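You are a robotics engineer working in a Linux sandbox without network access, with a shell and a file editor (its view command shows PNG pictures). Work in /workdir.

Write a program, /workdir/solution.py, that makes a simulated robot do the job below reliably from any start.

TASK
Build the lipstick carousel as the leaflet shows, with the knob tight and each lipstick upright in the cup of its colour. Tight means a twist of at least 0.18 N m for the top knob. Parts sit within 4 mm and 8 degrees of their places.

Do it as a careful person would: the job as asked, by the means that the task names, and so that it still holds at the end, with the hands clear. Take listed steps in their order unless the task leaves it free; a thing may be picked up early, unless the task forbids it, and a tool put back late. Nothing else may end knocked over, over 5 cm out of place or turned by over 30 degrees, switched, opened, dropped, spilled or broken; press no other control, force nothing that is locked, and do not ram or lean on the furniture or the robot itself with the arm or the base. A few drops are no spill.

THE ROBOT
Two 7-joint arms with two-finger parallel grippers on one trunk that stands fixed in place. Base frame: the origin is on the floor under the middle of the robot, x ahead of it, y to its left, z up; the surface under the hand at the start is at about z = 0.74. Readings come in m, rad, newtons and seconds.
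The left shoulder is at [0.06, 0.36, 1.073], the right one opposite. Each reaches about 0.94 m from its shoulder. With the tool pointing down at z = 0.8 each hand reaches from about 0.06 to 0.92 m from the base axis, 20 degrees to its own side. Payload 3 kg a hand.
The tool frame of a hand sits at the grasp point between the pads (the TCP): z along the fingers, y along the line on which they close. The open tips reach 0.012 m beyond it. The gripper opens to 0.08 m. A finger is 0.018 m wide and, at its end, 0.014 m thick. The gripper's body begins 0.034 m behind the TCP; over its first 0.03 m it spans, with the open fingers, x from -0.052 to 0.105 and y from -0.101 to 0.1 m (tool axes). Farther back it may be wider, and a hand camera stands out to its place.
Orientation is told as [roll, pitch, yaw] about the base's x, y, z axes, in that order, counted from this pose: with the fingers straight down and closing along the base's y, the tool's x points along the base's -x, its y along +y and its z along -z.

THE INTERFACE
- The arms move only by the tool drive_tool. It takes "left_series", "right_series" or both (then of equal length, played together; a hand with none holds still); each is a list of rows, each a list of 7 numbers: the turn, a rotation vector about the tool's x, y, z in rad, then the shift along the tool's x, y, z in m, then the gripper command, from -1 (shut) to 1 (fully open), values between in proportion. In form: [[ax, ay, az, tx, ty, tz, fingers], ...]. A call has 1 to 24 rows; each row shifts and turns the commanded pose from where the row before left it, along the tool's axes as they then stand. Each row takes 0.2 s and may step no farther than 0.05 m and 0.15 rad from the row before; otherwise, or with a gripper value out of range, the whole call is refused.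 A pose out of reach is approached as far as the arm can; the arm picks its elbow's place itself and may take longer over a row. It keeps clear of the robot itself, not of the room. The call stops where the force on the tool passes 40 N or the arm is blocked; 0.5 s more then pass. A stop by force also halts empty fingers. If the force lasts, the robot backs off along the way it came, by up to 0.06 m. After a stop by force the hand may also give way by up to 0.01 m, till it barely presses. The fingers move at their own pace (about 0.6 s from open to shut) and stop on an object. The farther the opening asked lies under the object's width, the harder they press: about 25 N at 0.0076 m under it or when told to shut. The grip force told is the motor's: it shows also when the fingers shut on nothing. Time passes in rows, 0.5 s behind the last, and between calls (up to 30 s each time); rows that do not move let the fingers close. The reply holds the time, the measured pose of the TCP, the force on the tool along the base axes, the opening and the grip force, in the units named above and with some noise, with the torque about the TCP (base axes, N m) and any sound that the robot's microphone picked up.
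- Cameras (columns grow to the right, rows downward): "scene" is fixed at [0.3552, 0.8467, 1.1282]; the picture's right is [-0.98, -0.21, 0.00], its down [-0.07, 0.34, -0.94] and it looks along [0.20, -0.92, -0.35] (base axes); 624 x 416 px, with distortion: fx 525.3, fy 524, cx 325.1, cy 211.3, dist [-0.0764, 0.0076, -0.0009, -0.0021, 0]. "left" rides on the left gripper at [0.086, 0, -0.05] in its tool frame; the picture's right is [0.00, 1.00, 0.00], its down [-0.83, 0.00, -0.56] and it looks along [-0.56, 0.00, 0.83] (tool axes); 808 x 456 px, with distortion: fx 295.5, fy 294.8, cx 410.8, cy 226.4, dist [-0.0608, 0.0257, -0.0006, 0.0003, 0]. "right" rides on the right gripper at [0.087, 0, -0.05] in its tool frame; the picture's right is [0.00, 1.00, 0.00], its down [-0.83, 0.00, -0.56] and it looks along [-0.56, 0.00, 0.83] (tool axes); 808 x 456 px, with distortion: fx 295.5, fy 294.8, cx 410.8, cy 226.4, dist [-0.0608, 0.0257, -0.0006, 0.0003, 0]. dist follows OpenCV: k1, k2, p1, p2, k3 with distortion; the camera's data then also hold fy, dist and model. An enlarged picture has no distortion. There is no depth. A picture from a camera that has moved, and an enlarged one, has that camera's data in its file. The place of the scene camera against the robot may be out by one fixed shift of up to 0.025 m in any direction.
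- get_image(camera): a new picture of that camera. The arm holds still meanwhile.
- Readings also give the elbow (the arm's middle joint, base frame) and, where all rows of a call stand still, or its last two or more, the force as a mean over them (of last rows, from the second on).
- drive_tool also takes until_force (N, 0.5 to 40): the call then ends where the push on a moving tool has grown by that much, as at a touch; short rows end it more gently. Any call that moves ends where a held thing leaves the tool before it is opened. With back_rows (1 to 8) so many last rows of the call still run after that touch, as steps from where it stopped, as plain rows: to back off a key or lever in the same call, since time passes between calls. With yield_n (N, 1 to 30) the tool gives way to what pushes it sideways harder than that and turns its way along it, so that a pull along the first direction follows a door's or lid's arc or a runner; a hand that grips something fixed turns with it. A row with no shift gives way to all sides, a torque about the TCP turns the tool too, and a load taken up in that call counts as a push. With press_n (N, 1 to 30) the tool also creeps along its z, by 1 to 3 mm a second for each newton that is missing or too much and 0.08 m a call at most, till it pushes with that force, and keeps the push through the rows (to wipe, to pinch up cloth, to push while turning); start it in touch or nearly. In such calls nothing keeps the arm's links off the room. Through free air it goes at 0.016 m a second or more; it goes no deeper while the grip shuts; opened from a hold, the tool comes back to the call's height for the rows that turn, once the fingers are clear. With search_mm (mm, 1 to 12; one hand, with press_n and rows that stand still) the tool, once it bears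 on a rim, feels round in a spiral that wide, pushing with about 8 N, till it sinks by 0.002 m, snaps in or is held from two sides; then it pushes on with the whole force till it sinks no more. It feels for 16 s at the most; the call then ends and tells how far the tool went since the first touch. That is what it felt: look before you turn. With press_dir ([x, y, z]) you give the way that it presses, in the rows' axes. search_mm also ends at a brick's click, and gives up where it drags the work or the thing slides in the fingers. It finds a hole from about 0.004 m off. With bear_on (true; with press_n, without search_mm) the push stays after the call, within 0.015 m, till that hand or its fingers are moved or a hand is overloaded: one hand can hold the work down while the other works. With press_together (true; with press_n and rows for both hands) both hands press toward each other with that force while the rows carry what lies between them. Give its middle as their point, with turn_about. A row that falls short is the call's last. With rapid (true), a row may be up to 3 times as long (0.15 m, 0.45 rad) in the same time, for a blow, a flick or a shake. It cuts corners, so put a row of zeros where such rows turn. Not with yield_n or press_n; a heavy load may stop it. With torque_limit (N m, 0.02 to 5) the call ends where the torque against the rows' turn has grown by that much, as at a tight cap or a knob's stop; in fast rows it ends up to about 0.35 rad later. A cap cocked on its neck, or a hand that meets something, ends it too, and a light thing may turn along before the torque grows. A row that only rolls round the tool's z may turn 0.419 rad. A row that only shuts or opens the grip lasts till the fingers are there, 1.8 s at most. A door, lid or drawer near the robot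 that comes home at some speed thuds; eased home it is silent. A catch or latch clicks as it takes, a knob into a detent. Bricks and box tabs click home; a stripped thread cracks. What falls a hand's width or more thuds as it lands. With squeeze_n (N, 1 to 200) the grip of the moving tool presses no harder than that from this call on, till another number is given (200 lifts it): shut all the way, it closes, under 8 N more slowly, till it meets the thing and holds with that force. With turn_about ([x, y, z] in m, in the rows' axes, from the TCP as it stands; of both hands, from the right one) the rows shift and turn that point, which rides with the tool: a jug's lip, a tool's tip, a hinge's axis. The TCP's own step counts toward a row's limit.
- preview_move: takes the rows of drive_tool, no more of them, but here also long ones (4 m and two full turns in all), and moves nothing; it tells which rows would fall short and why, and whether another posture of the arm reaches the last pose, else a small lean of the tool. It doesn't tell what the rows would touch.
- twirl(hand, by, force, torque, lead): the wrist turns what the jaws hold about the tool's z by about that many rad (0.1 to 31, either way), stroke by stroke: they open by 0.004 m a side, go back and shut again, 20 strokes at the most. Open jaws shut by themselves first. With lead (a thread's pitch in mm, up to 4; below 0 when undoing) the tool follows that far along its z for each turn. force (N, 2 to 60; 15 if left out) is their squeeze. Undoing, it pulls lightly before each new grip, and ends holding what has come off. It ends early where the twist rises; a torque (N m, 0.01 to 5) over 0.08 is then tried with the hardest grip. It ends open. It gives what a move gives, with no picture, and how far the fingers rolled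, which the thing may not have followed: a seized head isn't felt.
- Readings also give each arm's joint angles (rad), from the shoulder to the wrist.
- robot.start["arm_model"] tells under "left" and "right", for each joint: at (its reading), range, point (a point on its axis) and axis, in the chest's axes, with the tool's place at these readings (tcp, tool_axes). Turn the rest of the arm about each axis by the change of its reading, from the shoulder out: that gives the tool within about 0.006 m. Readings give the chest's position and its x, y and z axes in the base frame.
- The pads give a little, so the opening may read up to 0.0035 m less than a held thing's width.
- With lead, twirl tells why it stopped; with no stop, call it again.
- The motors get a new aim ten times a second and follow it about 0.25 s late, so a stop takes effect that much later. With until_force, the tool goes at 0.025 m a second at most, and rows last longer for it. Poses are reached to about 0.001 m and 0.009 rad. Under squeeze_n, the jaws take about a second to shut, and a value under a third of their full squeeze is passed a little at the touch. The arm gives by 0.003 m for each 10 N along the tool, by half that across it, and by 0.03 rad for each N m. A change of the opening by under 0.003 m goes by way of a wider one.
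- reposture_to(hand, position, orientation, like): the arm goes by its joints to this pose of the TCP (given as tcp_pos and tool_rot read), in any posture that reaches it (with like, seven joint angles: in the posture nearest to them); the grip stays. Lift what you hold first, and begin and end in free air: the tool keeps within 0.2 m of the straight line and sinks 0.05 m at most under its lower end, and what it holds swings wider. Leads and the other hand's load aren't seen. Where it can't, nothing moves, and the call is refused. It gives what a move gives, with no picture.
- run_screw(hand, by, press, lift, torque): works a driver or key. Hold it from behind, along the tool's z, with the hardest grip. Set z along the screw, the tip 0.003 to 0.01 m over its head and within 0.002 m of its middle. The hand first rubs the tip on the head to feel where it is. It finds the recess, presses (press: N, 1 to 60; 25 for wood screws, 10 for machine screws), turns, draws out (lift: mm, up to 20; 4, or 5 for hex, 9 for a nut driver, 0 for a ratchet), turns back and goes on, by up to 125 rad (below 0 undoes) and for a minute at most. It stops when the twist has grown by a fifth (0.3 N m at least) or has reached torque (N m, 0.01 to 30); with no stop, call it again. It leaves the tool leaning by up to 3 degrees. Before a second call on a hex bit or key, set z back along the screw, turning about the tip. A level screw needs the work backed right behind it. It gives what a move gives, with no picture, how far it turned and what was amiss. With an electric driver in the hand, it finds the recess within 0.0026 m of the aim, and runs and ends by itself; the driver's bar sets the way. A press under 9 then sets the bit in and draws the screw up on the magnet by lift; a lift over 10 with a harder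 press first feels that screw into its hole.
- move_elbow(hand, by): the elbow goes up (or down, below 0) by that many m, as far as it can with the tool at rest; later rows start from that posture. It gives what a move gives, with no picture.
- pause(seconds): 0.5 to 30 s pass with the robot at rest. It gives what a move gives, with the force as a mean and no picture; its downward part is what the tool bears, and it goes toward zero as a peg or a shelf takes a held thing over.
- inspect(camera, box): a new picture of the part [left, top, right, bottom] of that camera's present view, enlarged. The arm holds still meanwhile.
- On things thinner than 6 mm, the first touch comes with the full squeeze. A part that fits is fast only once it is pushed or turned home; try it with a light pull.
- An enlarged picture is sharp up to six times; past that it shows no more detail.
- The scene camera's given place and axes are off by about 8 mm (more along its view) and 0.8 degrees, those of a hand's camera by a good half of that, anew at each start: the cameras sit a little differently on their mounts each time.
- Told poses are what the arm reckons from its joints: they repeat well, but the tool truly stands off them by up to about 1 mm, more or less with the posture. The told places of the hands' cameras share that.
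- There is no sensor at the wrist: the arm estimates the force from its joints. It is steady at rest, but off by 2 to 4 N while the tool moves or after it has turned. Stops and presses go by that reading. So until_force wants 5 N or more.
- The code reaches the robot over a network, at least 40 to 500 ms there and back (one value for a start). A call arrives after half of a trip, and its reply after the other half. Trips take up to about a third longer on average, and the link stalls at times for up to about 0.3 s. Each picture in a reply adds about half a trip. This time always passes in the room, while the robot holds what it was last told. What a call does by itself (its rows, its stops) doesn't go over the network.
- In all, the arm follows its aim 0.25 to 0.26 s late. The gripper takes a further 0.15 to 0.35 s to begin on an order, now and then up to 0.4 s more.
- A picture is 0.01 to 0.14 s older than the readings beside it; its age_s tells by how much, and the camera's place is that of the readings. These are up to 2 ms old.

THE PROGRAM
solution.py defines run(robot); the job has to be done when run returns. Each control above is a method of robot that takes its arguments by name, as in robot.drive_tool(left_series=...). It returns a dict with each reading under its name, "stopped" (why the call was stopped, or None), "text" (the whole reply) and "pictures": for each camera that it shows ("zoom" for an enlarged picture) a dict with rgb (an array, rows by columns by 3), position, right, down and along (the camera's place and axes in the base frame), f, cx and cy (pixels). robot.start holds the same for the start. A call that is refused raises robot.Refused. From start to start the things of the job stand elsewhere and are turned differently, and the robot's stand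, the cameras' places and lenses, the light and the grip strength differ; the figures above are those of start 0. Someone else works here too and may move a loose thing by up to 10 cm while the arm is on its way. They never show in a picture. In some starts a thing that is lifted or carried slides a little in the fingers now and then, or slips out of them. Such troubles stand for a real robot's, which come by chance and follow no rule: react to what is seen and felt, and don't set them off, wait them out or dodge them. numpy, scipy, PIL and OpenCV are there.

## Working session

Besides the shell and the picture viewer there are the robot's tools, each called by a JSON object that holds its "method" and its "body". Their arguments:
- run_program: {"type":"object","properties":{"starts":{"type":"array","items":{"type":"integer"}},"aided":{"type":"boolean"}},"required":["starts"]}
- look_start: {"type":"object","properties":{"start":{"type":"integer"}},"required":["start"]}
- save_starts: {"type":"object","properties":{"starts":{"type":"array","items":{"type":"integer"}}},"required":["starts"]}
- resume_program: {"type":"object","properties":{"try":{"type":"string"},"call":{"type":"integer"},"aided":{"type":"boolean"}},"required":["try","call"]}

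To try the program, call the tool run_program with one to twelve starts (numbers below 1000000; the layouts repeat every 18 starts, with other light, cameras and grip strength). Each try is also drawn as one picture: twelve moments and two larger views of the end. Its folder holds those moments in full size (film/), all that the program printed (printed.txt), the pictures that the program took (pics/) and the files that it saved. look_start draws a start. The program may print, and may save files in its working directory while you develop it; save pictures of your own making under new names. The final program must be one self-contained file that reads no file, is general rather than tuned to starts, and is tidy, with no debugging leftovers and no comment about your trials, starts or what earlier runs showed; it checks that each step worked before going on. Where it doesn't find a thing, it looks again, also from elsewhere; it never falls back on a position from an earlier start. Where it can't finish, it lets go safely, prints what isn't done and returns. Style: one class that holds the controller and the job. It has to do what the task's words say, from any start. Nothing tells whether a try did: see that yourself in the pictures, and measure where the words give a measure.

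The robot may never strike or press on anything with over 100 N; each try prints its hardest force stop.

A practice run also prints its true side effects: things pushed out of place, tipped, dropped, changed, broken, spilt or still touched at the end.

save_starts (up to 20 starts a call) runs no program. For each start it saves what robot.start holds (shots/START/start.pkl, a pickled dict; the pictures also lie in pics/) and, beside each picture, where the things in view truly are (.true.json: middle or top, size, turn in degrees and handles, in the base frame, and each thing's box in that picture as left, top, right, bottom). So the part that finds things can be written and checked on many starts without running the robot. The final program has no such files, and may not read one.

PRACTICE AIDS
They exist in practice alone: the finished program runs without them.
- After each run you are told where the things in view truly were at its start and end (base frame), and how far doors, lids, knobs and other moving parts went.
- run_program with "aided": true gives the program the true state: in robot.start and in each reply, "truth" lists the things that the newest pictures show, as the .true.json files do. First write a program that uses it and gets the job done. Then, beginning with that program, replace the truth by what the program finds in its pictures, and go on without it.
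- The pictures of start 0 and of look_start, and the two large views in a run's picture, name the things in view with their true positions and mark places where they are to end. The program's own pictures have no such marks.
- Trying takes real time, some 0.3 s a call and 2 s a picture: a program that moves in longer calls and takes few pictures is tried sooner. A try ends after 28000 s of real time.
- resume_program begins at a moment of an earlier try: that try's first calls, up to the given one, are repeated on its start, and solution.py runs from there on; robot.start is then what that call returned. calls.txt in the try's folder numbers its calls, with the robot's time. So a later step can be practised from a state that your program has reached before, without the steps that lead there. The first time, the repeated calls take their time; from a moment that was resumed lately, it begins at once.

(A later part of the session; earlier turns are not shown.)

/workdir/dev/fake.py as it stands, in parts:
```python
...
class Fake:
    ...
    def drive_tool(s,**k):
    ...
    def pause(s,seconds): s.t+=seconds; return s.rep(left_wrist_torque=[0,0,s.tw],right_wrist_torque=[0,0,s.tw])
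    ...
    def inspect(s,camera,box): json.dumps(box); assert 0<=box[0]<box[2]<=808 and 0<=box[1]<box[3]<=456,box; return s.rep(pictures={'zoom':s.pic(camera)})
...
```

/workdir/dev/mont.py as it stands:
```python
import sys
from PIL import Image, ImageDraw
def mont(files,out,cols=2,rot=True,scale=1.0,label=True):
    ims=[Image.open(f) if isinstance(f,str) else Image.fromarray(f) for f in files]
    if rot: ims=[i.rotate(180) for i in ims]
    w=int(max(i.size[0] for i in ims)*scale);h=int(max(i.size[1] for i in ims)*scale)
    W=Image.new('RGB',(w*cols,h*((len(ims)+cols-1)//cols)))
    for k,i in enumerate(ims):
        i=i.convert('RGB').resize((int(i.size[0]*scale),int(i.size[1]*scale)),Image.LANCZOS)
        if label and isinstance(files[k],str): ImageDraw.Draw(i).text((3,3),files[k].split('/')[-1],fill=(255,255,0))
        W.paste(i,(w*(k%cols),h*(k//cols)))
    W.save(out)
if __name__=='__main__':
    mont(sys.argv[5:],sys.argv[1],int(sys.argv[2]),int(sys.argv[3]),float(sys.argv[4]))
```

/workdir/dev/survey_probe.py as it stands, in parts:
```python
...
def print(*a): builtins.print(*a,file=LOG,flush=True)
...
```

```bash
cd /workdir; cat dev/util.py dev/p1.py; ls runs; ls runs/013_start18 runs/013_start18/film; grep -v -E "bias|settle|survey|watcher| pick | track " runs/013_start18/log.txt | cut -c1-220 | head -150
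```

```text
import os
os.environ['OMP_NUM_THREADS']=os.environ['OPENBLAS_NUM_THREADS']='1'
import sys,glob,pickle,time,json
sys.path.insert(0,'/workdir/dev'); os.chdir('/workdir')
from sol import *
import sol
from mont import mont
cv2.setNumThreads(1)
np.set_printoptions(suppress=True,precision=3,linewidth=220)
FILES=sorted(glob.glob('runs/01[012]*/D.pkl'),key=lambda f:int(f.split('start')[1].split('/')[0])%18)
def num(f): return int(f.split('start')[1].split('/')[0])
def new_arm(n): return Record(name=n,side=1 if n=='left' else -1,shoulder=np.array([.06,.36 if n=='left' else -.36,1.073]),shift=np.zeros(3),mount_error=np.eye(4),table_tone=np.zeros(3))
def kind(n):
    n=n.replace('new ','')
    return {'carousel base':'base','black collar':'washer','top knob':'knob','thrust bearing':'bearing','large pink turntable':'large turntable','spacer sleeve':'sleeve','small cream turntable':'small turntable'}.get(n,n)
def load(f):
    D=pickle.load(open(f,'rb')); arms={n:new_arm(n) for n in ('left','right')}; V=[]; T={}
    for p in D:
        p['rgb']=cv2.imdecode(p['rgb'],1); v=make_view(p,arms[p['hand']],[Record(shape=gripper(round(p.get('width',0.08)/MM)),pose=told_camera(p)@inv(CAMERA_MOUNT))]); v.tag=p['tag']; V.append(v)
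        for t in p.get('truth') or []: T[t['name'],tuple(np.round(t['centre'],2))]=t
    things=[Record(name=kind(t['name']),shape=MODELS[kind(t['name'])],pose=pose([*t['centre'][:2],t['foot_top_z'][0]],UP*np.radians(t['yaw']))) for t in T.values()]
    return arms,V,things
def draw(view,things,others=None,scale=1,crop=None,gain=1.3):
    im=cv2.resize(np.clip(view.rgb*gain,0,255).astype(np.uint8),None,fx=scale,fy=scale,interpolation=cv2.INTER_CUBIC)
    for t in things:
        X,n=outline(t,view,things if others is None else others)
        for u in (project(view,X)[0]+.5)*scale-.5:
            x,y=np.round(u).astype(int); im[y,x]=(0,255,255)
            if view.lens[0,0]*scale>700: im[y:y+2,x:x+2]=(0,255,255)
    if crop is not None:
        u=((project(view,crop[0])[0]+.5)*scale-.5); im=cv2.getRectSubPix(im,(crop[1],crop[1]),(float(round(u[0]))+.5,float(round(u[1]))+.5))
    return im
def dims(pairs,name):
    "pairs: (thing, view, others); prints corrections of each ring and wall"
    rows=[]; keys={}
    def col(k): return keys.setdefault(k,len(keys))
    for t,v,O in pairs:
        if name not in t.name: continue
        s=edge_offsets(t,v,O,0.001)
        if s is None: continue
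        L=carried(inv(t.pose),s.points)*1000; W=s.ways@t.pose[:3,:3]; E=t.shape.edges[:,:3]*1000; C=s.ways@camera_of(v)[:3,:2]
        for X,w,c2,o,n,wt in zip(L,W,C,s.offset*1000,s.noise*1000,s.weight):
            r={col(('t',id(t),k)):w[k] for k in range(3)}; r[col(('t',id(t),3))]=(X[0]*w[1]-X[1]*w[0])/50
            r.update({col(('v',id(t),id(v),k)):c2[k] for k in range(2)})
            d=norm(E-X,axis=1); edge=d.min()<1e-3; T=t.shape.edges[d.argmin(),3:]; c=np.zeros(2); tag=''
            if t.name=='small turntable':
                for sh in SHADES:
                    q=cup_place(sh)[:2]
                    if norm(X[:2]-q)<15 and (not edge or abs((X[:2]-q)@T[:2])<1e-3): c=q; tag='cup'; r[col(('pitch',0,0,'r'))]=w[:2]@q/norm(q)
            rad=X[:2]-c; R=round(float(norm(rad)),2)
            if t.name=='divider':
                r[col(('y',round(abs(X[1]),2),0,'r'))]=w[1]*np.sign(X[1])
                if abs(T[2])>.5: r[col(('x',round(abs(X[0]),2),0,'r'))]=w[0]*np.sign(X[0])
            elif edge and abs(rad@T[:2])>1e-2:
                k=np.argmin(abs(X[:2])); key=('rib',round(abs(X[k]),2),round(X[2],2)); r[col(key+('r',))]=w[k]*np.sign(X[k]); r[col(key+('z',))]=w[2]
            elif edge:
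                key=(tag+'ring',R,round(X[2],2)); r[col(key+('r',))]=w[:2]@rad/R; r[col(key+('z',))]=w[2]
            elif t.name=='knob' and X[2]>t.shape.tubes[0,5]*1000:
                z0=t.shape.tubes[0,5]*1000; q=X-[0,0,z0]; key=('dome',round(norm(q),1),z0); r[col(key+('r',))]=w@q/norm(q); r[col(key+('z',))]=w[2]
            else: r[col((tag+'wall',R,0,'r'))]=w[:2]@rad/R
            rows.append((r,o,n,wt))
    if not rows: return
    import scipy.sparse as sp
    A=sp.csr_matrix(([x for r in rows for x in r[0].values()],([i for i,r in enumerate(rows) for _ in r[0]],[k for r in rows for k in r[0]])))
    o,n,wt=np.array([r[1:] for r in rows]).T; x=np.zeros(len(keys))
    pr=np.diag([1/{'t':3,'v':.3}.get(k[0],.7)**2 for k in keys])
    for tol in (1,.5,.3,0,0):
        w=.2*wt/n**2/(1+((o-A@x)/np.maximum(1.5*n,tol))**2); H=(A.T@sp.diags(w)@A).toarray()+pr; x=np.linalg.solve(H,A.T@(w*o))
    out=[]
    for k,i in sorted((k,i) for k,i in keys.items() if k[-1]=='r'):
        m=A[:,i].nonzero()[0]; j=keys.get(k[:3]+('z',)); res=(o-A@x)[m]
        out.append(f"{k[0]}({k[1]:g}>{k[1]+x[i]:.2f}"+(f",{k[2]:g}>{k[2]+x[j]:.2f}" if j else '')+f") w{wt[m].mean():.1f} e{np.average(abs(res),weights=w[m]+1e-9):.2f}")
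    print(name,len(rows),'; '.join(out))
"plans the whole job on the detected layouts"
from util import *
det=pickle.load(open('my/det.pkl','rb'))
def one(f):
    arms,V,TR=load(f); A,T=det[f]
    for n in arms: vars(arms[n]).update(vars(A[n]))
    job=CarouselBuilder(Record(start=pickle.load(open('shots/0/start.pkl','rb'))))
    for t,(n,p) in zip(job.things,T):
        assert n==t.name; t.pose=p if p is not None else pose((0.925,0.333,0.74))
    job.clutter=abs(evidence_maps(V,job.standing(),WORK_AREA)(0.746,None))
    out=f'{num(f)%18}: '; t0=time.time()
    for name in [p.name for p in job.places]:
        places=[p for p in job.places if p.name==name and p.thing is None]
        thing=next(t for t in job.named(name) if not among(t,[p.thing for p in job.places]))
        plan=plan_transfer(job.arms,thing,places if name=='divider' else places[:1],job.standing(),job.clutter)
        if plan is None: out+=f'\n  NONE {name} {thing.pose[:3,3]}\n'; places[0].thing=thing; thing.pose=places[0].carrier.pose@places[0].seats[0]; continue
        tilt=np.degrees(lean_of(plan.hold@DOWN)); aside=norm(plan.hold-plan.approach)*1000
        H=relief([o for o in job.standing() if o is not thing])
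        s=plan_setting(plan.arm,thing,plan.hold,[plan.place],H)
        thing.pose=plan.place.carrier.pose@plan.seat; plan.place.thing=thing
        fall=fall_height(H,plan.arm,thing.pose@plan.hold,thing)
        out+=f"{name[:3]}:{plan.arm.name[0]}{plan.cost-s.cost:.1f}+{s.cost:.1f}"+(f" t{tilt:.0f}" if tilt>1 else '')+(f" a{aside:.0f}" if aside>1 else '')+(f" f{fall*1000:.0f}" if fall else '')+' | '
    print(out,f'{time.time()-t0:.0f}s',flush=True)
if __name__=='__main__':
    from multiprocessing import Pool
    Pool(2).map(one,[f for f in FILES if len(sys.argv)<2 or str(num(f)) in sys.argv],1)
002_start0
003_start0
005_start0
006_start18
007_start18
008_start18
009_start18
010_start1005
010_start14
010_start16
010_start2
010_start4
010_start7
011_start108
011_start109
011_start110
011_start111
011_start112
011_start113
011_start114
011_start115
011_start116
011_start117
011_start118
011_start119
012_start114
012_start119
012_start120
012_start121
012_start124
012_start125
013_start10
013_start18
013_start4
runs/013_start18:
calls.txt
film
film.png
log.txt
pics
printed.txt
solution.py

runs/013_start18/film:
00_0s.png
01_35s.png
02_89s.png
03_136s.png
04_169s.png
05_240s.png
06_300s.png
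07_416s.png
08_515s.png
09_711s.png
10_831s.png
11_954s.png
26 arms (([ 2.9 -0.5 -1. ] [ 1.7  6.  -3. ] [-0.3  0.7 -0.1]) ([ 3.8 -1.  -5. ] [-2.  -4.9 -4.7] [ 0.4 -1.2 -1.2]))
26 == bearing 42.5 left 3.7 0.0536 (0.481 -0.02603) 0
39   lower [-0.6  0.2 -0.1] None (-0.1 0.6 -0.9)
40   held [-0.4  0.5 13.3] 0.0398 37.1 (-0.4 0.5 -0.9)
44   in hand [ 0.9  0.9 -0.2] [-3.   4.4 -0. ]
44   load bearing [0.6433 -0.0557 0.9227]   0.58/0.72/0.69 0.62/0.59/0.56 err [ 1.3 -0.7  0.2] tilt 0
44   error [-0.1 -1.6  0.4] [-3.3  0.1 -6.3]
48   lower [-0.1  0.3 -0.1] None (-0.7 -0.4 -1.2)
49     TEXT drive_tool 112.7 heard: thud
52   seat [ 0.5 -0.5 -0. ] [ 66.8 -21.5   0. ]
52   seat bearing [0.6429 -0.0570 0.7575]  lean 4 0.81/0.70/0.64 0.67/0.74/0.51 err [ 1.9 -1.3  0. ] tilt 0
52 == large turntable 114.8 left 3.5 0.044 (0.4881 -0.745) 0
61   lower [ 0.3 -0.2  0.2] None (-0.1 -0.7 0.5)
62   held [ 0.3  0.4 41.3] 0.0302 37.2 (-0.5 -1.2 0.4)
64     TEXT drive_tool 140.7 left hand out of reach, approached as far as the arm can: row 17 (row 17: the arm is stretched; short by 0.022 m and 0.035 rad)
68   in hand [0.5 0.4 0.1] [0.9 0.3 0.3]
68   load large turntable [0.6422 -0.0561 0.9230] -45.1  0.66/0.92/0.65 0.69/0.79/0.64 err [ 1.2 -1.1  0. ] tilt 0 yaw -0.1
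68   error [-0.8 -0.4  0.7] [ 1.4 -0.  -2. ]
71   lower [ 0.  -0.2 -0.6] None (0.3 0.1 -1.5)
75   seat [0.3025 0.4042 0.8943] [ 1.7 -3.1 -1.6]
75   seat large turntable [0.6429 -0.0572 0.7664] -45.1  0.80/0.98/0.75 0.71/0.88/0.80 err [ 1.8 -1.1  0.4] tilt 0 yaw -0.1
75 == divider 155.8 right 2 0.012 (0.4094 -0.9347) 0.1047
84   lower [0.1 0.6 0.6] None (-1.1 -0.3 -2.4)
85   held [-15.7   0.1  37.7] 0.0035 37.2 (0.2 0.6 -2.2)
89   in hand [-1.6  0.1 -2.9] [ 4.9 15.6  6.2]
89   load divider [0.6109 -0.0902 0.8342] 44.4  0.67/0.50/0.44 0.55/0.89/0.51 err [1.  0.  0.2] tilt 0 yaw -0.6
89   error [2.2 1.7 3.3] [ -5.  -11.1  -8.5]
92   lower [ 0.1 -0.1  0.4] None (0.7 0.3 0.9)
94   swing None (0.2 -1.7 0.1)
97   seat [-0.8  0.3 -0.3] [-6.1 -2.4 -0.5]
97   seat divider [0.6726 -0.0932 0.7704] 132.1  0.82/0.50/0.62 0.85/0.18/0.49 err [ 0.5 -1.3  0.4] tilt 0 yaw 0.1
97 == divider 195.3 right 2 0.018 (0.4427 2.353) 0
105   lower [ 0.1 -0.3 -0.5] None (2.7 1.2 1.6)
106   held [-19.5   0.2  35.1] 0.0033 37.1 (2.4 0.6 1.3)
111   in hand [-7.9 -0.1  4. ] [6.5 4.8 6.6]
111   load divider [0.6115 -0.0838 0.8268] -138.3  0.70/0.50/0.26 0.49/0.84/0.60 err [ 0.5 -0.7  2.8] tilt 0 yaw -0.3
111   error [ 7. -0. -4.] [-2.9 -5.  -8.1]
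114   in hand [0.2 0.  0.2] [ 7.4  1.  -2.1]
114   load divider [0.6062 -0.0885 0.8301] -137.7  0.73/0.50/0.25 0.55/0.83/0.74 err [ 1.1 -0.2  2.1] tilt 0 yaw -0.7
114   error [ 0.2  0.  -0.4] [-10.2  -6.    3.1]
119     TEXT drive_tool 235.6 stopped in row 17 (right hand): the force on the tool changed by as much as was asked; the commanded pose now lies on the row's line, as far along as the tool got
119   lower [-0.6 -0.3  2.2] stopped in row 17 (right hand): the force on the tool changed by as much as was asked; the commanded pose now lies on the row's line, as far along as the tool got (-3.4 3 2.9)
122   in hand [0.2 0.1 0.1] [ 2.5 33.1 -0.1]
122   load divider [0.6053 -0.0883 0.8302] -138.3 lean 2 0.67/0.50/0.23 0.58/0.90/0.74 err [ 0.7 -0.7  2.2] tilt 0 yaw -0.3
122   error [ 0.6 -0.2  0.3] [ -5.8 -37.   -1.6]
127     TEXT drive_tool 248.3 stopped in row 15 (right hand): the force on the tool changed by as much as was asked; the commanded pose now lies on the row's line, as far along as the tool got
127   lower [-0.3  0.8  8. ] stopped in row 15 (right hand): the force on the tool changed by as much as was asked; the commanded pose now lies on the row's line, as far along as the tool got (2.7 -0.4 2)
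130   in hand [1.  0.  0.5] [ 5.6 15.7 -3.2]
130   load divider [0.6048 -0.0890 0.8307] -138.2  0.64/0.50/0.21 0.59/0.90/0.74 err [ 1.  -0.7  1.7] tilt 2 yaw -0.2
130   error [-0.4  0.3  0.3] [ -5.5 -19.7   2.5]
135   lower [-0.  -0.7  1.7] None (-0.5 -1.7 3.8)
137   swing None (-0.3 -2 0.4)
140   seat [ 0.9 -0.2 -0.4] [4.7 0.9 7.7]
140   seat divider [0.6718 -0.0943 0.7701] -50.1  0.85/0.50/0.64 0.85/0.24/0.49 err [ 0.7 -1.3  0.1] tilt 0 yaw -0.1
140 == divider 269.5 right 2.3 0.012 (0.4814 -0.8563) 0
146   lower [ 0.1  0.1 -0.3] None (-0.3 0.3 0.1)
147   held [-20.    0.2  35.2] 0.0035 36.9 (-1.8 -0.9 -1)
151   in hand [-1.3  0.6 -5. ] [ 3.7 -0.8  1.2]
151   load divider [0.6061 -0.0849 0.8335] 39.6  0.71/0.50/0.25 0.45/0.88/0.62 err [0.8 0.2 0.5] tilt 1 yaw -0.4
151   error [ 1.3 -1.1  2.4] [-8.1  2.5  1.9]
153   lower [ 0.1 -0.4  0.6] None (0.5 -0.4 1.9)
155   swing None (-1 -3.4 2.3)
158   seat [-0.2  0.2 -0.3] [ 1.3  1.9 15.4]
158   seat divider [0.6688 -0.0943 0.7705] 128.3  0.87/0.50/0.76 0.84/0.26/0.49 err [ 0.8 -1.3  0.5] tilt 0 yaw 0.3
158 == divider 302.2 right 0.8 0.018 (0.5173 2.356) 0
166   lower [0.3 0.4 0.6] None (-0.3 0.8 -0.9)
167   held [-20.4  -0.1  36.3] 0.0031 37 (-1.5 -0.6 -1)
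172   in hand [-8.5  0.3  3.5] [ 1.7  2.8 -1.6]
172   load divider [0.6110 -0.0801 0.8276] -142.6  0.74/0.50/0.24 0.47/0.90/0.61 err [-0.  -0.1  2.6] tilt 0 yaw 0.4
172   error [ 9.   1.2 -3.4] [ 1.5 -3.4  0.3]
175   in hand [-0.  -0.2  0.4] [5.7 6.8 8.8]
175   load divider [0.6042 -0.0844 0.8310] -143.1  0.75/0.50/0.25 0.55/0.89/0.77 err [ 1.  -0.2  2. ] tilt 0 yaw -0.1
175   error [ 0.9 -0.3  0.1] [-9.2 -1.2 -8.2]
180   lower [-0.3  0.3  1.6] None (-0.2 -0.4 4.7)
184   seat [-0.2  0.1 -0.1] [7.6 0.3 4.6]
184   seat divider [0.6035 -0.0843 0.7708] -143.0  0.89/0.50/0.69 0.76/0.50/0.50 err [ 0.4 -1.2  0.8] tilt 0 yaw 0.0
184 == sleeve 345.8 left 3.8 0.0376 (0.4808 1.286) 0
194   lower [-0.1  0.2 -0. ] None (-0.9 -0.1 0.8)
195   held [-0.1  0.2 18. ] 0.0239 37.1 (-0.7 0 0.7)
199   in hand [ 0.7  0.5 -0.2] [0.4 7.8 0. ]
199   load sleeve [0.6422 -0.0551 0.9247]   0.56/0.73/0.70 0.61/0.82/0.53 err [ 1.2 -0.1  0.7] tilt 0
199   error [-1.1 -1.5  2.1] [ 1.3  2.1 -2.2]
203   lower [-0.4 -0.1  1. ] None (0.6 0.7 0)
207   seat [-0.5 -0.7  0.5] [5.3 0.7 0. ]
207   seat sleeve [0.6416 -0.0574 0.8130]   0.64/0.46/0.54 0.57/0.60/0.55 err [ 0.6 -1.4  1. ] tilt 0
207 == bearing 385.3 right 3.4 0.0536 (0.4234 0.7197) 0
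218   lower [-0.7 -0.6 -0.3] None (1.5 1.4 0.3)
219   held [-0.9  0.1 13.3] 0.0397 36.9 (1.7 -0.4 0.9)
223   in hand [ 0.4  0.8 -0.6] [ 0.3 -2.3 -0. ]
223   load bearing [0.6403 -0.0560 0.9231]   0.62/0.69/0.71 0.57/0.34/0.59 err [ 0.4 -1.   0.6] tilt 0
223   error [-0.  -0.9  0.7] [3.9 2.1 3.9]
228   lower [-0.8 -0.1 -0. ] None (1.8 -1.4 0.7)
232   seat [-0.3 -0.2  1. ] [ 0.8 -0.4 -0. ]
232   seat bearing [0.6408 -0.0567 0.8348]   0.77/0.74/0.70 0.50/0.32/0.73 err [ 0.8 -0.7  0.3] tilt 0
232 == small turntable 428.2 right 0.5 0.038 (0.4537 0.2752) 0
241   lower [ 0.1  0.  -0.4] None (1.8 1 1.6)
242   held [-0.  -0.  38.2] 0.0245 37.1 (1.8 1 0)
248   in hand [-0.6  0.3 -0. ] [ 0.2 -3.6  0.8]
248   load small turntable [0.6411 -0.0564 0.9223] -53.2  0.55/0.72/0.53 0.71/0.75/0.51 err [ 0.1 -0.5  0.3] tilt 0 yaw -0.2
248   error [-0.1 -0.3  0.5] [2.9 1.  1.1]
251   lower [-0.2 -0.1  0.8] None (0.3 -0.4 0.9)
255   seat [0.6454 -0.1487 0.8040] [ 3.3 -1.3  0.9]
255   seat small turntable [0.6418 -0.0570 0.8433] -53.2  0.75/0.89/0.78 0.79/0.92/0.65 err [ 0.7 -0.   0.3] tilt 0 yaw -0.2
255 == washer 465.9 left 5.7 0.08 (0.6908 -1.302) 0
262   lower [0.1 0.  0.4] None (0.4 0.2 0.4)
263   held [  0.2 -22.3  13.9] 0.0285 37.2 (0.4 0.3 0.9)
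267   in hand [ 2.6  0.2 -0.3] [-0.8  4.7 -0. ]
267   load washer [0.6403 -0.0544 0.9220]   0.55/0.75/0.61 0.71/0.77/0.46
267   error [-3.  -0.4 -0.4] [ 1.9 -5.1  0.9]
269   lower [-0.4 -0.   0.3] None (-0.6 0.1 0.1)
273   seat [-0.1 -0.3  0.2] [ 5.4  3.6 -0. ]
273   seat washer [0.6416 -0.0572 0.8871]   0.75/0.78/0.67 0.73/0.62/0.66
273 == knob 507.2 left 1.8 0.04 (0.5917 0.4171) 0.2094
283   lower [-0.  -0.2  0.6] None (-0.2 -0.7 0.5)
284   held [ 3.6  0.1 15.8] 0.0261 37 (-0.1 -0.5 0.5)
288   in hand [ 0.   0.3 -0. ] [-0.7 15.7  0. ]
288   load knob [0.6416 -0.0570 0.9231]   0.55/0.62/0.58 0.72/0.85/0.53
288   error [ 0.2 -0.1  0.7] [  4.6 -13.   -3.1]
292   lower [0.  0.3 0.9] None (0.5 0.2 2.7)
297   stroke None [0.6416 -0.0580 0.9149] 0.0325 (-2 -0.5 4.1) (0.131 0.668 0.552 1.696 -0.408 0.677 -2.789)
306   open [0.6411 -0.0587 0.9146] 0.03 (1.3 -2.6 -0.3)
317   stroke None [0.6405 -0.0596 0.9165] 0.04 (-1.7 -5.2 9.4) (0.216 0.747 0.529 1.478 -0.41 1.023 -2.915)
326   open [0.6405 -0.0595 0.9165] 0.0075 (0.5 -3 1.3)
337   stroke None [0.6400 -0.0586 0.9178] -0.0825 (-5.9 -1.6 11.4) (0.183 0.759 0.576 1.475 -0.447 1.04 -2.894)
346   open [0.6399 -0.0583 0.9174] 0.0275 (1.6 -3.2 0.6)
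355   stroke None [0.6403 -0.0585 0.9178] -0.165 (-3.6 -3.5 9.5) (0.145 0.775 0.628 1.477 -0.49 1.045 -2.873)
364   open [0.6405 -0.0586 0.9177] -0.0925 (0.5 -3.3 0.3)
375   stroke None [0.6408 -0.0588 0.9182] -0.0125 (-3.1 -2.5 10.7) (0.124 0.789 0.658 1.471 -0.515 1.056 -2.868)
384   open [0.6409 -0.0588 0.9181] 0.095 (0.7 -3.5 0.7)
393   stroke None [0.6405 -0.0586 0.9181] -0.03 (-4.4 -4.2 9.7) (0.115 0.794 0.674 1.471 -0.532 1.061 -2.852)
402   open [0.6407 -0.0586 0.9180] 0.14 (0.4 -3.4 1.3)
411   stroke None [0.6408 -0.0586 0.9183] -0.015 (-3.9 -2.2 8.6) (0.108 0.805 0.688 1.459 -0.538 1.077 -2.861)
420   open [0.6410 -0.0588 0.9182] 0.0075 (1.1 -3.1 -0.2)
429   stroke None [0.6407 -0.0587 0.9184] 0.065 (-3.1 -2.5 8.6) (0.108 0.803 0.689 1.461 -0.546 1.077 -2.857)
438   open [0.6408 -0.0587 0.9184] 0.075 (1.2 -3.4 0.7)
445     TEXT drive_tool 778.4 stops so far: 1, the hardest at 40 N | stopped in row 13 (left hand): the force on the tool passed its limit at 40 N (the readings are from after the stop); the commanded pose is now the mea
446     TEXT pause 779.5 stops so far: 1, the hardest at 40 N
447     TEXT pause 780.6 stops so far: 1, the hardest at 40 N
448     TEXT pause 781.8 stops so far: 1, the hardest at 40 N
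449     TEXT pause 782.9 stops so far: 1, the hardest at 40 N
449   stroke stopped in row 13 (left hand): the force on the tool passed its limit at 40 N (the readings are from after the stop); the commanded pose is now the measured one [0.6443 -0.0590 0.9299] -0.0625 (0.5 -2.3 2.7)
450     TEXT pause 784.1 stops so far: 1, the hardest at 40 N
451     TEXT pause 785.2 stops so far: 1, the hardest at 40 N
452     TEXT pause 786.4 stops so far: 1, the hardest at 40 N
453     TEXT pause 787.5 stops so far: 1, the hardest at 40 N
454     TEXT drive_tool 789 stops so far: 1, the hardest at 40 N
455     TEXT pause 790.1 stops so far: 1, the hardest at 40 N
456     TEXT pause 791.3 stops so far: 1, the hardest at 40 N
457     TEXT pause 792.4 stops so far: 1, the hardest at 40 N
458     TEXT pause 793.6 stops so far: 1, the hardest at 40 N
```

View /workdir/start0/pics/000_scene.png

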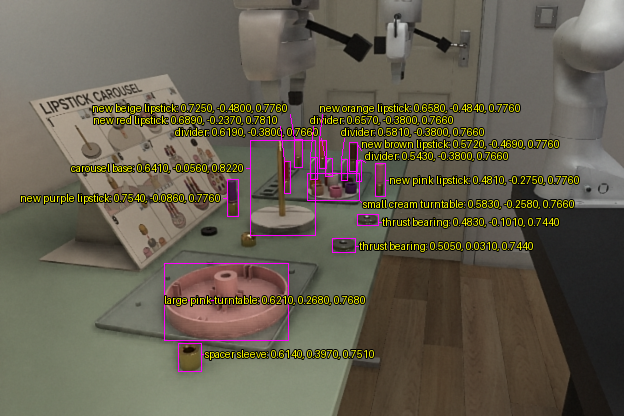

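View /workdir/runs/013_start4/film.png

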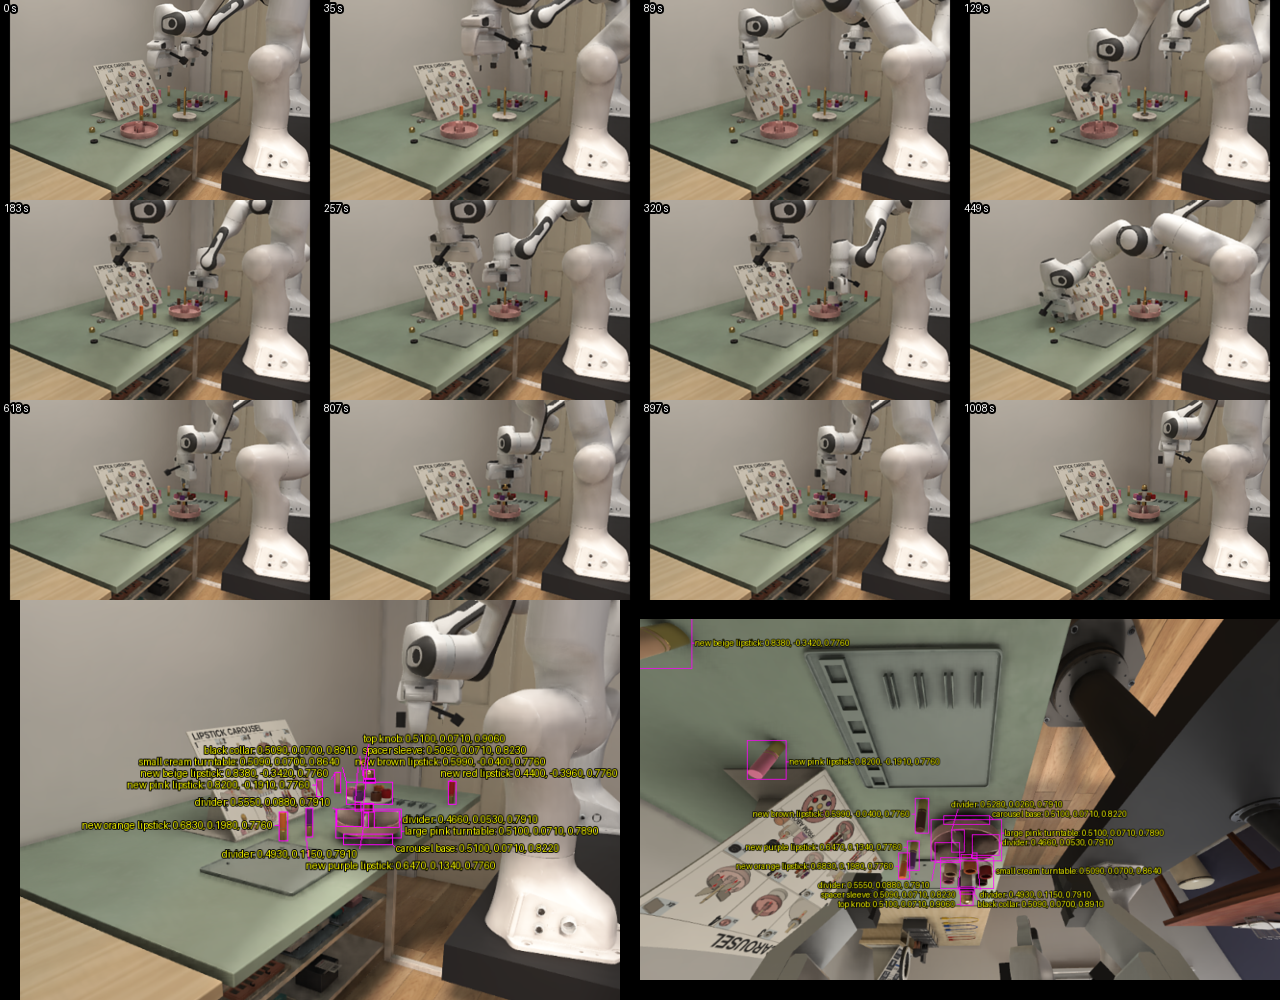

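```bash
cd /workdir && grep -v -E "bias|settle|survey|watcher| pick | track " runs/013_start4/log.txt | cut -c1-260 | sed -n '/== knob/,$p' | sed 's/stopped in row/STOP/; s/the torque against the turn.*got//' | head -60; cat runs/013_start4/printed.txt; grep -E " pick divider" runs/013_start*/log.txt | cut -c1-200
```

```text
332 == knob 551.6 left 0.3 0.04 (0.6343 -0.8346) 0
344   lower [0.9 0.  0.2] None (1.9 -0.5 -0.7)
345   held [ 0.8  0.3 13.6] 0.0263 35 (1.5 -0.1 -1.5)
349   in hand [-0.3 -0.3  0.4] [  0.7 -37.6  -0. ]
349   load knob [0.5104 0.0607 0.9230]  lean 2 0.49/0.73/0.47 0.68/0.82/0.46
349   error [ 0.1 -0.1  0.9] [-4.7 37.   2. ]
351     TEXT drive_tool 583.7 STOP 4 (left hand): the force on the tool changed by as much as was asked; the commanded pose now lies on the row's line, as far along as the tool got
351   lower [-0.3  0.1  0.6] STOP 4 (left hand): the force on the tool changed by as much as was asked; the commanded pose now lies on the row's line, as far along as the tool got (0 -2.3 0.9)
356   stroke None [0.5097 0.0614 0.9148] 0.08 (-4.8 3.5 7) (0.686 0.215 -0.099 2.227 0.016 0.735 -3.107)
365   open [0.5094 0.0615 0.9146] 0.1725 (-0.9 -2.2 2)
369     TEXT drive_tool 611.9 STOP 12 (left hand): the torque grew by the amount asked; the commanded pose is now the measured one
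373   stroke STOP 12 (left hand): the torque grew by the amount asked; the commanded pose is now the measured one [0.5104 0.0611 0.9151] 0.075 (-1.5 0.9 1.7) (0.73 0.204 -0.147 2.251 0.047 0.689 -1.756)
382   open [0.5104 0.0611 0.9150] 0.1 (-1.7 -0.2 1.6)
396   stroke None [0.5106 0.0609 0.9142] 0.065 (-2.1 2.3 9.8) (0.419 0.208 0.166 2.251 -0.054 0.684 -3.094)
405   open [0.5107 0.0609 0.9141] 0.175 (-1.5 1.1 1.2)
412     TEXT drive_tool 672.2 STOP 12 (left hand): the torque grew by the amount asked; the commanded pose is now the measured one
416   stroke STOP 12 (left hand): the torque grew by the amount asked; the commanded pose is now the measured one [0.5103 0.0608 0.9141] 0.085 (-1.2 0.8 3.6) (0.525 0.204 0.059 2.251 -0.024 0.686 -1.342)
425   open [0.5103 0.0608 0.9142] 0.1 (-0.4 0.6 1.4)
433     TEXT drive_tool 700.9 STOP 12 (left hand): the torque grew by the amount asked; the commanded pose is now the measured one
437   stroke STOP 12 (left hand): the torque grew by the amount asked; the commanded pose is now the measured one [0.5103 0.0607 0.9136] 0.14 (1.3 0.6 2.5) (0.417 0.208 0.168 2.253 -0.056 0.682 -1.325)
446   open [0.5103 0.0607 0.9136] 0.135 (-0.3 0.5 -0.4)
454     TEXT drive_tool 730.6 STOP 14 (left hand): the torque grew by the amount asked; the commanded pose is now the measured one
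458   stroke STOP 14 (left hand): the torque grew by the amount asked; the commanded pose is now the measured one [0.5100 0.0610 0.9132] -0.1 (-0.9 0.5 3.6) (0.209 0.222 0.375 2.25 -0.133 0.691 -2.3)
467   open [0.5099 0.0610 0.9132] -0.12 (-2.1 1.2 -1)
478     TEXT drive_tool 765.5 STOP 15 (left hand): the torque grew by the amount asked; the commanded pose is now the measured one
482   stroke STOP 15 (left hand): the torque grew by the amount asked; the commanded pose is now the measured one [0.5103 0.0612 0.9126] 0.185 (-1.4 -0.1 1.3) (0.115 0.232 0.469 2.248 -0.164 0.693 -2.372)
491   open [0.5103 0.0612 0.9126] 0.1575 (-1.8 -1.1 2)
503   stroke None [0.5100 0.0613 0.9122] 0.1275 (-2.4 1.9 10.8) (-0.033 0.257 0.616 2.246 -0.234 0.7 -2.979)
512   open [0.5100 0.0613 0.9122] 0.1275 (-0.6 0.3 0.2)
517     TEXT drive_tool 823.2 STOP 16 (left hand): the torque grew by the amount asked; the commanded pose is now the measured one
521   stroke STOP 16 (left hand): the torque grew by the amount asked; the commanded pose is now the measured one [0.5102 0.0611 0.9115] 0.1475 (1.5 -0.9 1.7) (-0.044 0.26 0.628 2.244 -0.241 0.703 -2.861)
530   open [0.5101 0.0611 0.9115] 0.1775 (-1 1 0.2)
538     TEXT drive_tool 851.7 STOP 13 (left hand): the torque grew by the amount asked; the commanded pose is now the measured one
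542   stroke STOP 13 (left hand): the torque grew by the amount asked; the commanded pose is now the measured one [0.5100 0.0615 0.9123] 0.2025 (-2.5 1.4 0.1) (0.106 0.232 0.478 2.253 -0.18 0.686 -1.614)
551   open [0.5106 0.0609 0.9125] 0.165 (-1.2 0.8 1.2)
561     TEXT drive_tool 880.6 STOP 3 (left hand): the torque grew by the amount asked; the commanded pose is now the measured one
565   stroke STOP 3 (left hand): the torque grew by the amount asked; the commanded pose is now the measured one [0.5104 0.0613 0.9116] 0.025 (2.1 -1.3 -4.5) (0.463 0.209 0.124 2.257 -0.052 0.674 1.375)
574   open [0.5106 0.0614 0.9124] -0.12 (0.5 -1.5 -5)
585     TEXT drive_tool 911.1 STOP 3 (left hand): the torque grew by the amount asked; the commanded pose is now the measured one
589   stroke STOP 3 (left hand): the torque grew by the amount asked; the commanded pose is now the measured one [0.5103 0.0611 0.9107] 0.015 (-0.1 -1.3 -2.6) (0.45 0.213 0.133 2.251 -0.038 0.681 1.302)
598   open [0.5106 0.0609 0.9111] -0.2375 (0.4 -1.7 -2.3)
608     TEXT drive_tool 940.4 STOP 3 (left hand): the torque grew by the amount asked; the commanded pose is now the measured one
612   stroke STOP 3 (left hand): the torque grew by the amount asked; the commanded pose is now the measured one [0.5099 0.0621 0.9098] 0.17 (-1.1 -1.9 -3.5) (0.442 0.213 0.141 2.255 -0.042 0.677 1.223)
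621   open [0.5104 0.0612 0.9110] -0.0875 (-0.3 -0.7 -3.8)
632     TEXT drive_tool 970.8 STOP 3 (left hand): the torque grew by the amount asked; the commanded pose is now the measured one
636   stroke STOP 3 (left hand): the torque grew by the amount asked; the commanded pose is now the measured one [0.5094 0.0610 0.9147] -0.0625 (1 -0.5 -1.8) (0.447 0.204 0.14 2.253 -0.047 0.688 1.243)
645   open [0.5098 0.0602 0.9143] 0.02 (1.1 1.1 -3.9)
652 SETBACK the knob does not get tight
659 found knob MISSING
Trying again: the knob does not get tight
Stopped: not to be seen: knob. Not in place: knob, red lipstick, orange lipstick, beige lipstick, pink lipstick, purple lipstick, brown lipstick
runs/013_start18/log.txt:78   pick divider [0.5439 -0.3847 0.7437] 89.9  0.86/0.50/0.94 err [ 0.9 -4.7 -1.3] tilt 0 yaw -0.1
runs/013_start18/log.txt:80   pick divider [0.5439 -0.3822 0.7421] 89.9  0.88/0.50/0.94 0.70/0.50/0.86 err [ 0.9 -2.2 -2.9] tilt 0 yaw -0.1
runs/013_start18/log.txt:100   pick divider [0.5828 -0.3796 0.7468] 89.7  0.89/0.50/0.89 err [1.8 0.4 1.8] tilt 0 yaw -0.3
runs/013_start18/log.txt:102   pick divider [0.5832 -0.3741 0.7512] 89.7  0.78/0.50/0.90 0.81/0.50/0.86 err [2.2 5.9 6.2] tilt 0 yaw -0.3
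runs/013_start18/log.txt:142   pick divider [0.6200 -0.3837 0.7445] 90.0  0.86/0.50/0.95 err [ 1.  -3.7 -0.5] tilt 0 yaw 0.0
runs/013_start18/log.txt:144   pick divider [0.6199 -0.3815 0.7407] 89.8  0.86/0.50/0.98 0.66/0.50/0.87 err [ 0.9 -1.5 -4.3] tilt 0 yaw -0.2
runs/013_start18/log.txt:161   pick divider [0.6591 -0.3780 0.7471] 89.9  0.87/0.50/0.95 err [2.1 2.  2.1] tilt 0 yaw -0.1
runs/013_start18/log.txt:163   pick divider [0.6591 -0.3731 0.7511] 89.7  0.79/0.50/0.96 0.80/0.50/0.87 err [2.1 6.9 6.1] tilt 0 yaw -0.3
runs/013_start4/log.txt:84   pick divider [0.5687 -0.2848 0.7445] 90.5  0.85/0.50/0.95 err [-0.3 -4.8 -0.5] tilt 0 yaw 0.5
runs/013_start4/log.txt:89   pick divider [0.5689 -0.2853 0.7453] 90.2  0.84/0.50/0.94 0.78/0.50/0.89 err [-0.1 -5.3  0.3] tilt 0 yaw 0.2
runs/013_start4/log.txt:106   pick divider [0.5308 -0.2847 0.7443] 90.7  0.85/0.50/0.94 err [-0.2 -4.7 -0.7] tilt 0 yaw 0.7
runs/013_start4/log.txt:109   pick divider [0.5309 -0.2869 0.7430] 90.8  0.78/0.50/0.94 0.62/0.50/0.89 err [-0.1 -6.9 -2. ] tilt 0 yaw 0.8
runs/013_start4/log.txt:138   pick divider [0.6069 -0.2846 0.7444] 90.6  0.83/0.50/0.95 err [-0.1 -4.6 -0.6] tilt 0 yaw 0.6
runs/013_start4/log.txt:141   pick divider [0.6069 -0.2862 0.7435] 90.7  0.79/0.50/0.96 0.64/0.50/0.88 err [-0.1 -6.2 -1.5] tilt 0 yaw 0.7
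runs/013_start4/log.txt:203   pick divider [0.4927 -0.2838 0.7439] 90.2  0.89/0.50/1.00 err [-0.3 -3.8 -1.1] tilt 0 yaw 0.2
runs/013_start4/log.txt:208   pick divider [0.4927 -0.2846 0.7417] 90.3  0.85/0.50/1.00 0.68/0.50/0.88 err [-0.3 -4.6 -3.3] tilt 0 yaw 0.3
```

```bash
cd /workdir && sed -n '528,533p' runs/013_start4/calls.txt | cut -c1-300; for r in 006 007 008 009; do echo "--- $r"; cat runs/${r}_start18/printed.txt | cut -c1-260 | head -50; done | head -150; cat dev/lib0.py | head -50
```

```text
528 835.3 s pause
529 836.4 s pause
530 837.4 s pause
531 838.5 s pause
532 839.6 s pause
533 840.7 s pause
--- 006
--- 007
--- 008
--- 009
import numpy as np, cv2, pickle
from scipy.spatial.transform import Rotation as Rot
R0=np.diag([-1.,1.,-1.])
def rpy(r,p,y): return Rot.from_euler('xyz',[r,p,y]).as_matrix()@R0
class P:
    def __init__(s,robot):
        s.r=robot; s.last=robot.start; s.g={'left':1.,'right':1.}; s.n=0
    def pose(s,h): return np.array(s.last[h+'_tcp_pos']), rpy(*s.last[h+'_tool_rot'])
    def rows(s,h,p1,R1,step=0.045,turn=0.14,p0=None,Ra=None):
        if p0 is None: p0,Ra=s.pose(h)
        rv=Rot.from_matrix(Ra.T@R1).as_rotvec()
        n=int(max(1,np.ceil(np.linalg.norm(p1-p0)/step),np.ceil(np.linalg.norm(rv)/turn)))
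        out=[];R=Ra
        for i in range(n):
            out.append([*(rv/n),*(R.T@(p1-p0)/n),s.g[h]]); R=R@Rot.from_rotvec(rv/n).as_matrix()
        return [[float(v) for v in r] for r in out]
    def go(s,h,p,R=None,step=0.045,**k):
        if R is None: R=s.pose(h)[1]
        rows=s.rows(h,np.array(p,float),R,step)
        for i in range(0,len(rows),24):
            s.last=s.r.drive_tool(**{h+'_series':rows[i:i+24]},**k)
        q,Q=s.pose(h)
        print('go',h,np.round(p,4),'err',np.round((q-p)*1000,1),np.round(Rot.from_matrix(R.T@Q).as_rotvec(),4),s.last['stopped'],'t',s.last['t'],'F',s.last[h+'_force'],'w',s.last[h+'_grip_width'],list(s.last.get('pictures',{})))
        return s.last
    def pic(s,c,name=None):
        r=s.r.get_image(camera=c); p=r['pictures'][c]; p['truth']=r.get('truth')
        if name: pickle.dump(p,open(name+'.pkl','wb'))
        return p
    def zoom(s,c,box,name=None):
        r=s.r.inspect(camera=c,box=[int(round(b)) for b in box]); p=r['pictures']['zoom']; p['truth']=r.get('truth')
        if name: pickle.dump(p,open(name+'.pkl','wb'))
        return p
def proj(p,X):
    X=np.asarray(X,float)-p['position']; x=X@p['right']/(X@p['along']); y=X@p['down']/(X@p['along'])
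    if p.get('dist') is not None:
        k1,k2,p1,p2,k3=p['dist']; r=x*x+y*y; d=1+k1*r+k2*r*r+k3*r**3
        x,y=x*d+2*p1*x*y+p2*(r+2*x*x), y*d+p1*(r+2*y*y)+2*p2*x*y
    return np.stack([p['cx']+p['f']*x,p['cy']+p.get('fy',p['f'])*y],-1)
CAM=np.array([0.0865,0,-0.05]); TILT=np.arctan2(0.5615,0.8275)
def look_pose(target,dist,yaw,slant):
    "camera axis through target; slant from the vertical"
    R=rpy(0,TILT-slant,yaw)
    along=R@np.array([-np.sin(TILT),0,np.cos(TILT)])
    c=np.array(target)-dist*along
    return c-R@CAM,R
def zoom_at(s,h,X,half,name=None):
    p,R=s.pose(h); c=s.r.start['pictures'][h]
    cam=dict(c); cam['position']=p+R@CAM; cam['right']=R[:,1]; cam['along']=R@np.array([-np.sin(TILT),0,np.cos(TILT)]); cam['down']=np.cross(cam['along'],cam['right'])
    u=proj(cam,X); d=(np.array(X)-cam['position'])@cam['along']; r=half*c['f']/d
    return s.zoom(h,[max(0,u[0]-r),max(0,u[1]-r),min(808,u[0]+r),min(456,u[1]+r)],name)
```

```bash
cd /workdir && cat > solution.py <<'EOF'
import numpy as np
np.set_printoptions(suppress=True, precision=3, linewidth=200)
def run(robot):
    log=open('log.txt','w')
    def P(*a): print(*a,file=log,flush=True)
    def tz(n,s=0.5): return np.array([robot.pause(seconds=s)['left_wrist_torque'][2] for _ in range(n)])
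    def truth():
        r=robot.inspect(camera='right',box=[300,250,600,450])
        return [(t['name'][:10],t['centre'],t['yaw']) for t in r['truth'] if any(k in t['name'] for k in('knob','base','turntable'))]
    O=-0.1
    P('short',tz(8)); P('long',tz(6,3))
    P(truth())
    for k in range(9):
        r=robot.drive_tool(left_series=[[0,0,-.25,0,0,0,O]]*2); P('back',r['left_joint angles'],tz(3),r['left_force'],r['left_tcp_pos'])
    for k in range(4):
        r=robot.drive_tool(left_series=[[0,0,.25,0,0,0,O]]*2); P('fwd',r['left_joint angles'],tz(3),r['left_force'],r['left_tcp_pos'])
    r=robot.drive_tool(left_series=[[0,0,0,0,0,0.001,O]])
    for k in range(12):
        r=robot.drive_tool(left_series=[[0,0,0,0,0,0,-1]]); P('shut',r['t'],r['left_force'],r['left_tcp_pos'],r['left_grip_force'])
        r=robot.drive_tool(left_series=[[0,0,0,0,0,0.0025,-1]]+[[0,0,0.125,0,0,0,-1]]*4)
        a=tz(4); P('  turn',r['left_force'],r['left_tcp_pos'],r['left_tool_rot'],a,r['stopped'],[l for l in r['text'].split('\n') if 'heard' in l])
        r=robot.drive_tool(left_series=[[0,0,0,0,0,0,O]]); b=tz(4); P('  open',r['left_force'],r['left_tcp_pos'],r['left_tool_rot'],b,'DIFF',a.mean()-b.mean())
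        r=robot.drive_tool(left_series=[[0,0,0,0,0,-0.0025,O]]+[[0,0,-.25,0,0,0,O]]*2)
        P('  ',truth())
EOF
```

```text
(no output)
```

{"method": "resume_program", "body": {"try": "013_start4", "call": 530, "aided": true}}

```text
start 4: the program ran to its end; ended at 1101 s after 224 calls; force stops 0; side effects: none; picture: runs/014_start4/film.png
truly, at the start (base frame, m): carousel base middle [0.509, 0.062, 0.822], turned -98.0 degrees; divider middle [0.493, -0.28, 0.766], turned -90.0 degrees; divider middle [0.531, -0.28, 0.766], turned -90.0 degrees; divider middle [0.569, -0.28, 0.766], turned -90.0 degrees; divider middle [0.607, -0.28, 0.766], turned -90.0 degrees; new red lipstick middle [0.44, -0.396, 0.776], turned 156.0 degrees; new orange lipstick middle [0.683, 0.198, 0.776], turned -87.0 degrees; new beige lipstick middle [0.838, -0.342, 0.776], turned -39.0 degrees; new pink lipstick middle [0.82, -0.191, 0.776], turned 119.0 degrees; new purple lipstick middle [0.647, 0.134, 0.776], turned 99.0 degrees; new brown lipstick middle [0.599, -0.04, 0.776], turned 63.0 degrees; thrust bearing middle [0.831, 0.332, 0.744], turned -43.0 degrees; large pink turntable middle [0.581, 0.353, 0.768], turned 17.0 degrees; spacer sleeve middle [0.436, 0.294, 0.751], turned -173.0 degrees; thrust bearing middle [0.702, 0.131, 0.744], turned -10.0 degrees; small cream turntable middle [0.567, -0.166, 0.766], turned -95.0 degrees
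truly, at the end (base frame, m): carousel base middle [0.511, 0.062, 0.822], turned -143.0 degrees; divider middle [0.464, 0.066, 0.791], turned 176.0 degrees; divider middle [0.559, 0.058, 0.791], turned -4.0 degrees; divider middle [0.515, 0.11, 0.791], turned 86.0 degrees; divider middle [0.507, 0.015, 0.791], turned -94.0 degrees; new red lipstick middle [0.44, -0.396, 0.776], turned 156.0 degrees; new orange lipstick middle [0.683, 0.198, 0.776], turned -87.0 degrees; new beige lipstick middle [0.838, -0.342, 0.776], turned -39.0 degrees; new pink lipstick middle [0.82, -0.191, 0.776], turned 119.0 degrees; new purple lipstick middle [0.647, 0.134, 0.776], turned 99.0 degrees; new brown lipstick middle [0.599, -0.04, 0.776], turned 63.0 degrees; thrust bearing middle [0.511, 0.062, 0.839], turned -51.0 degrees; large pink turntable middle [0.511, 0.062, 0.789], turned -94.0 degrees; spacer sleeve middle [0.511, 0.063, 0.823], turned -127.0 degrees; thrust bearing middle [0.51, 0.062, 0.762], turned -68.0 degrees; small cream turntable middle [0.511, 0.062, 0.864], turned 176.0 degrees
```

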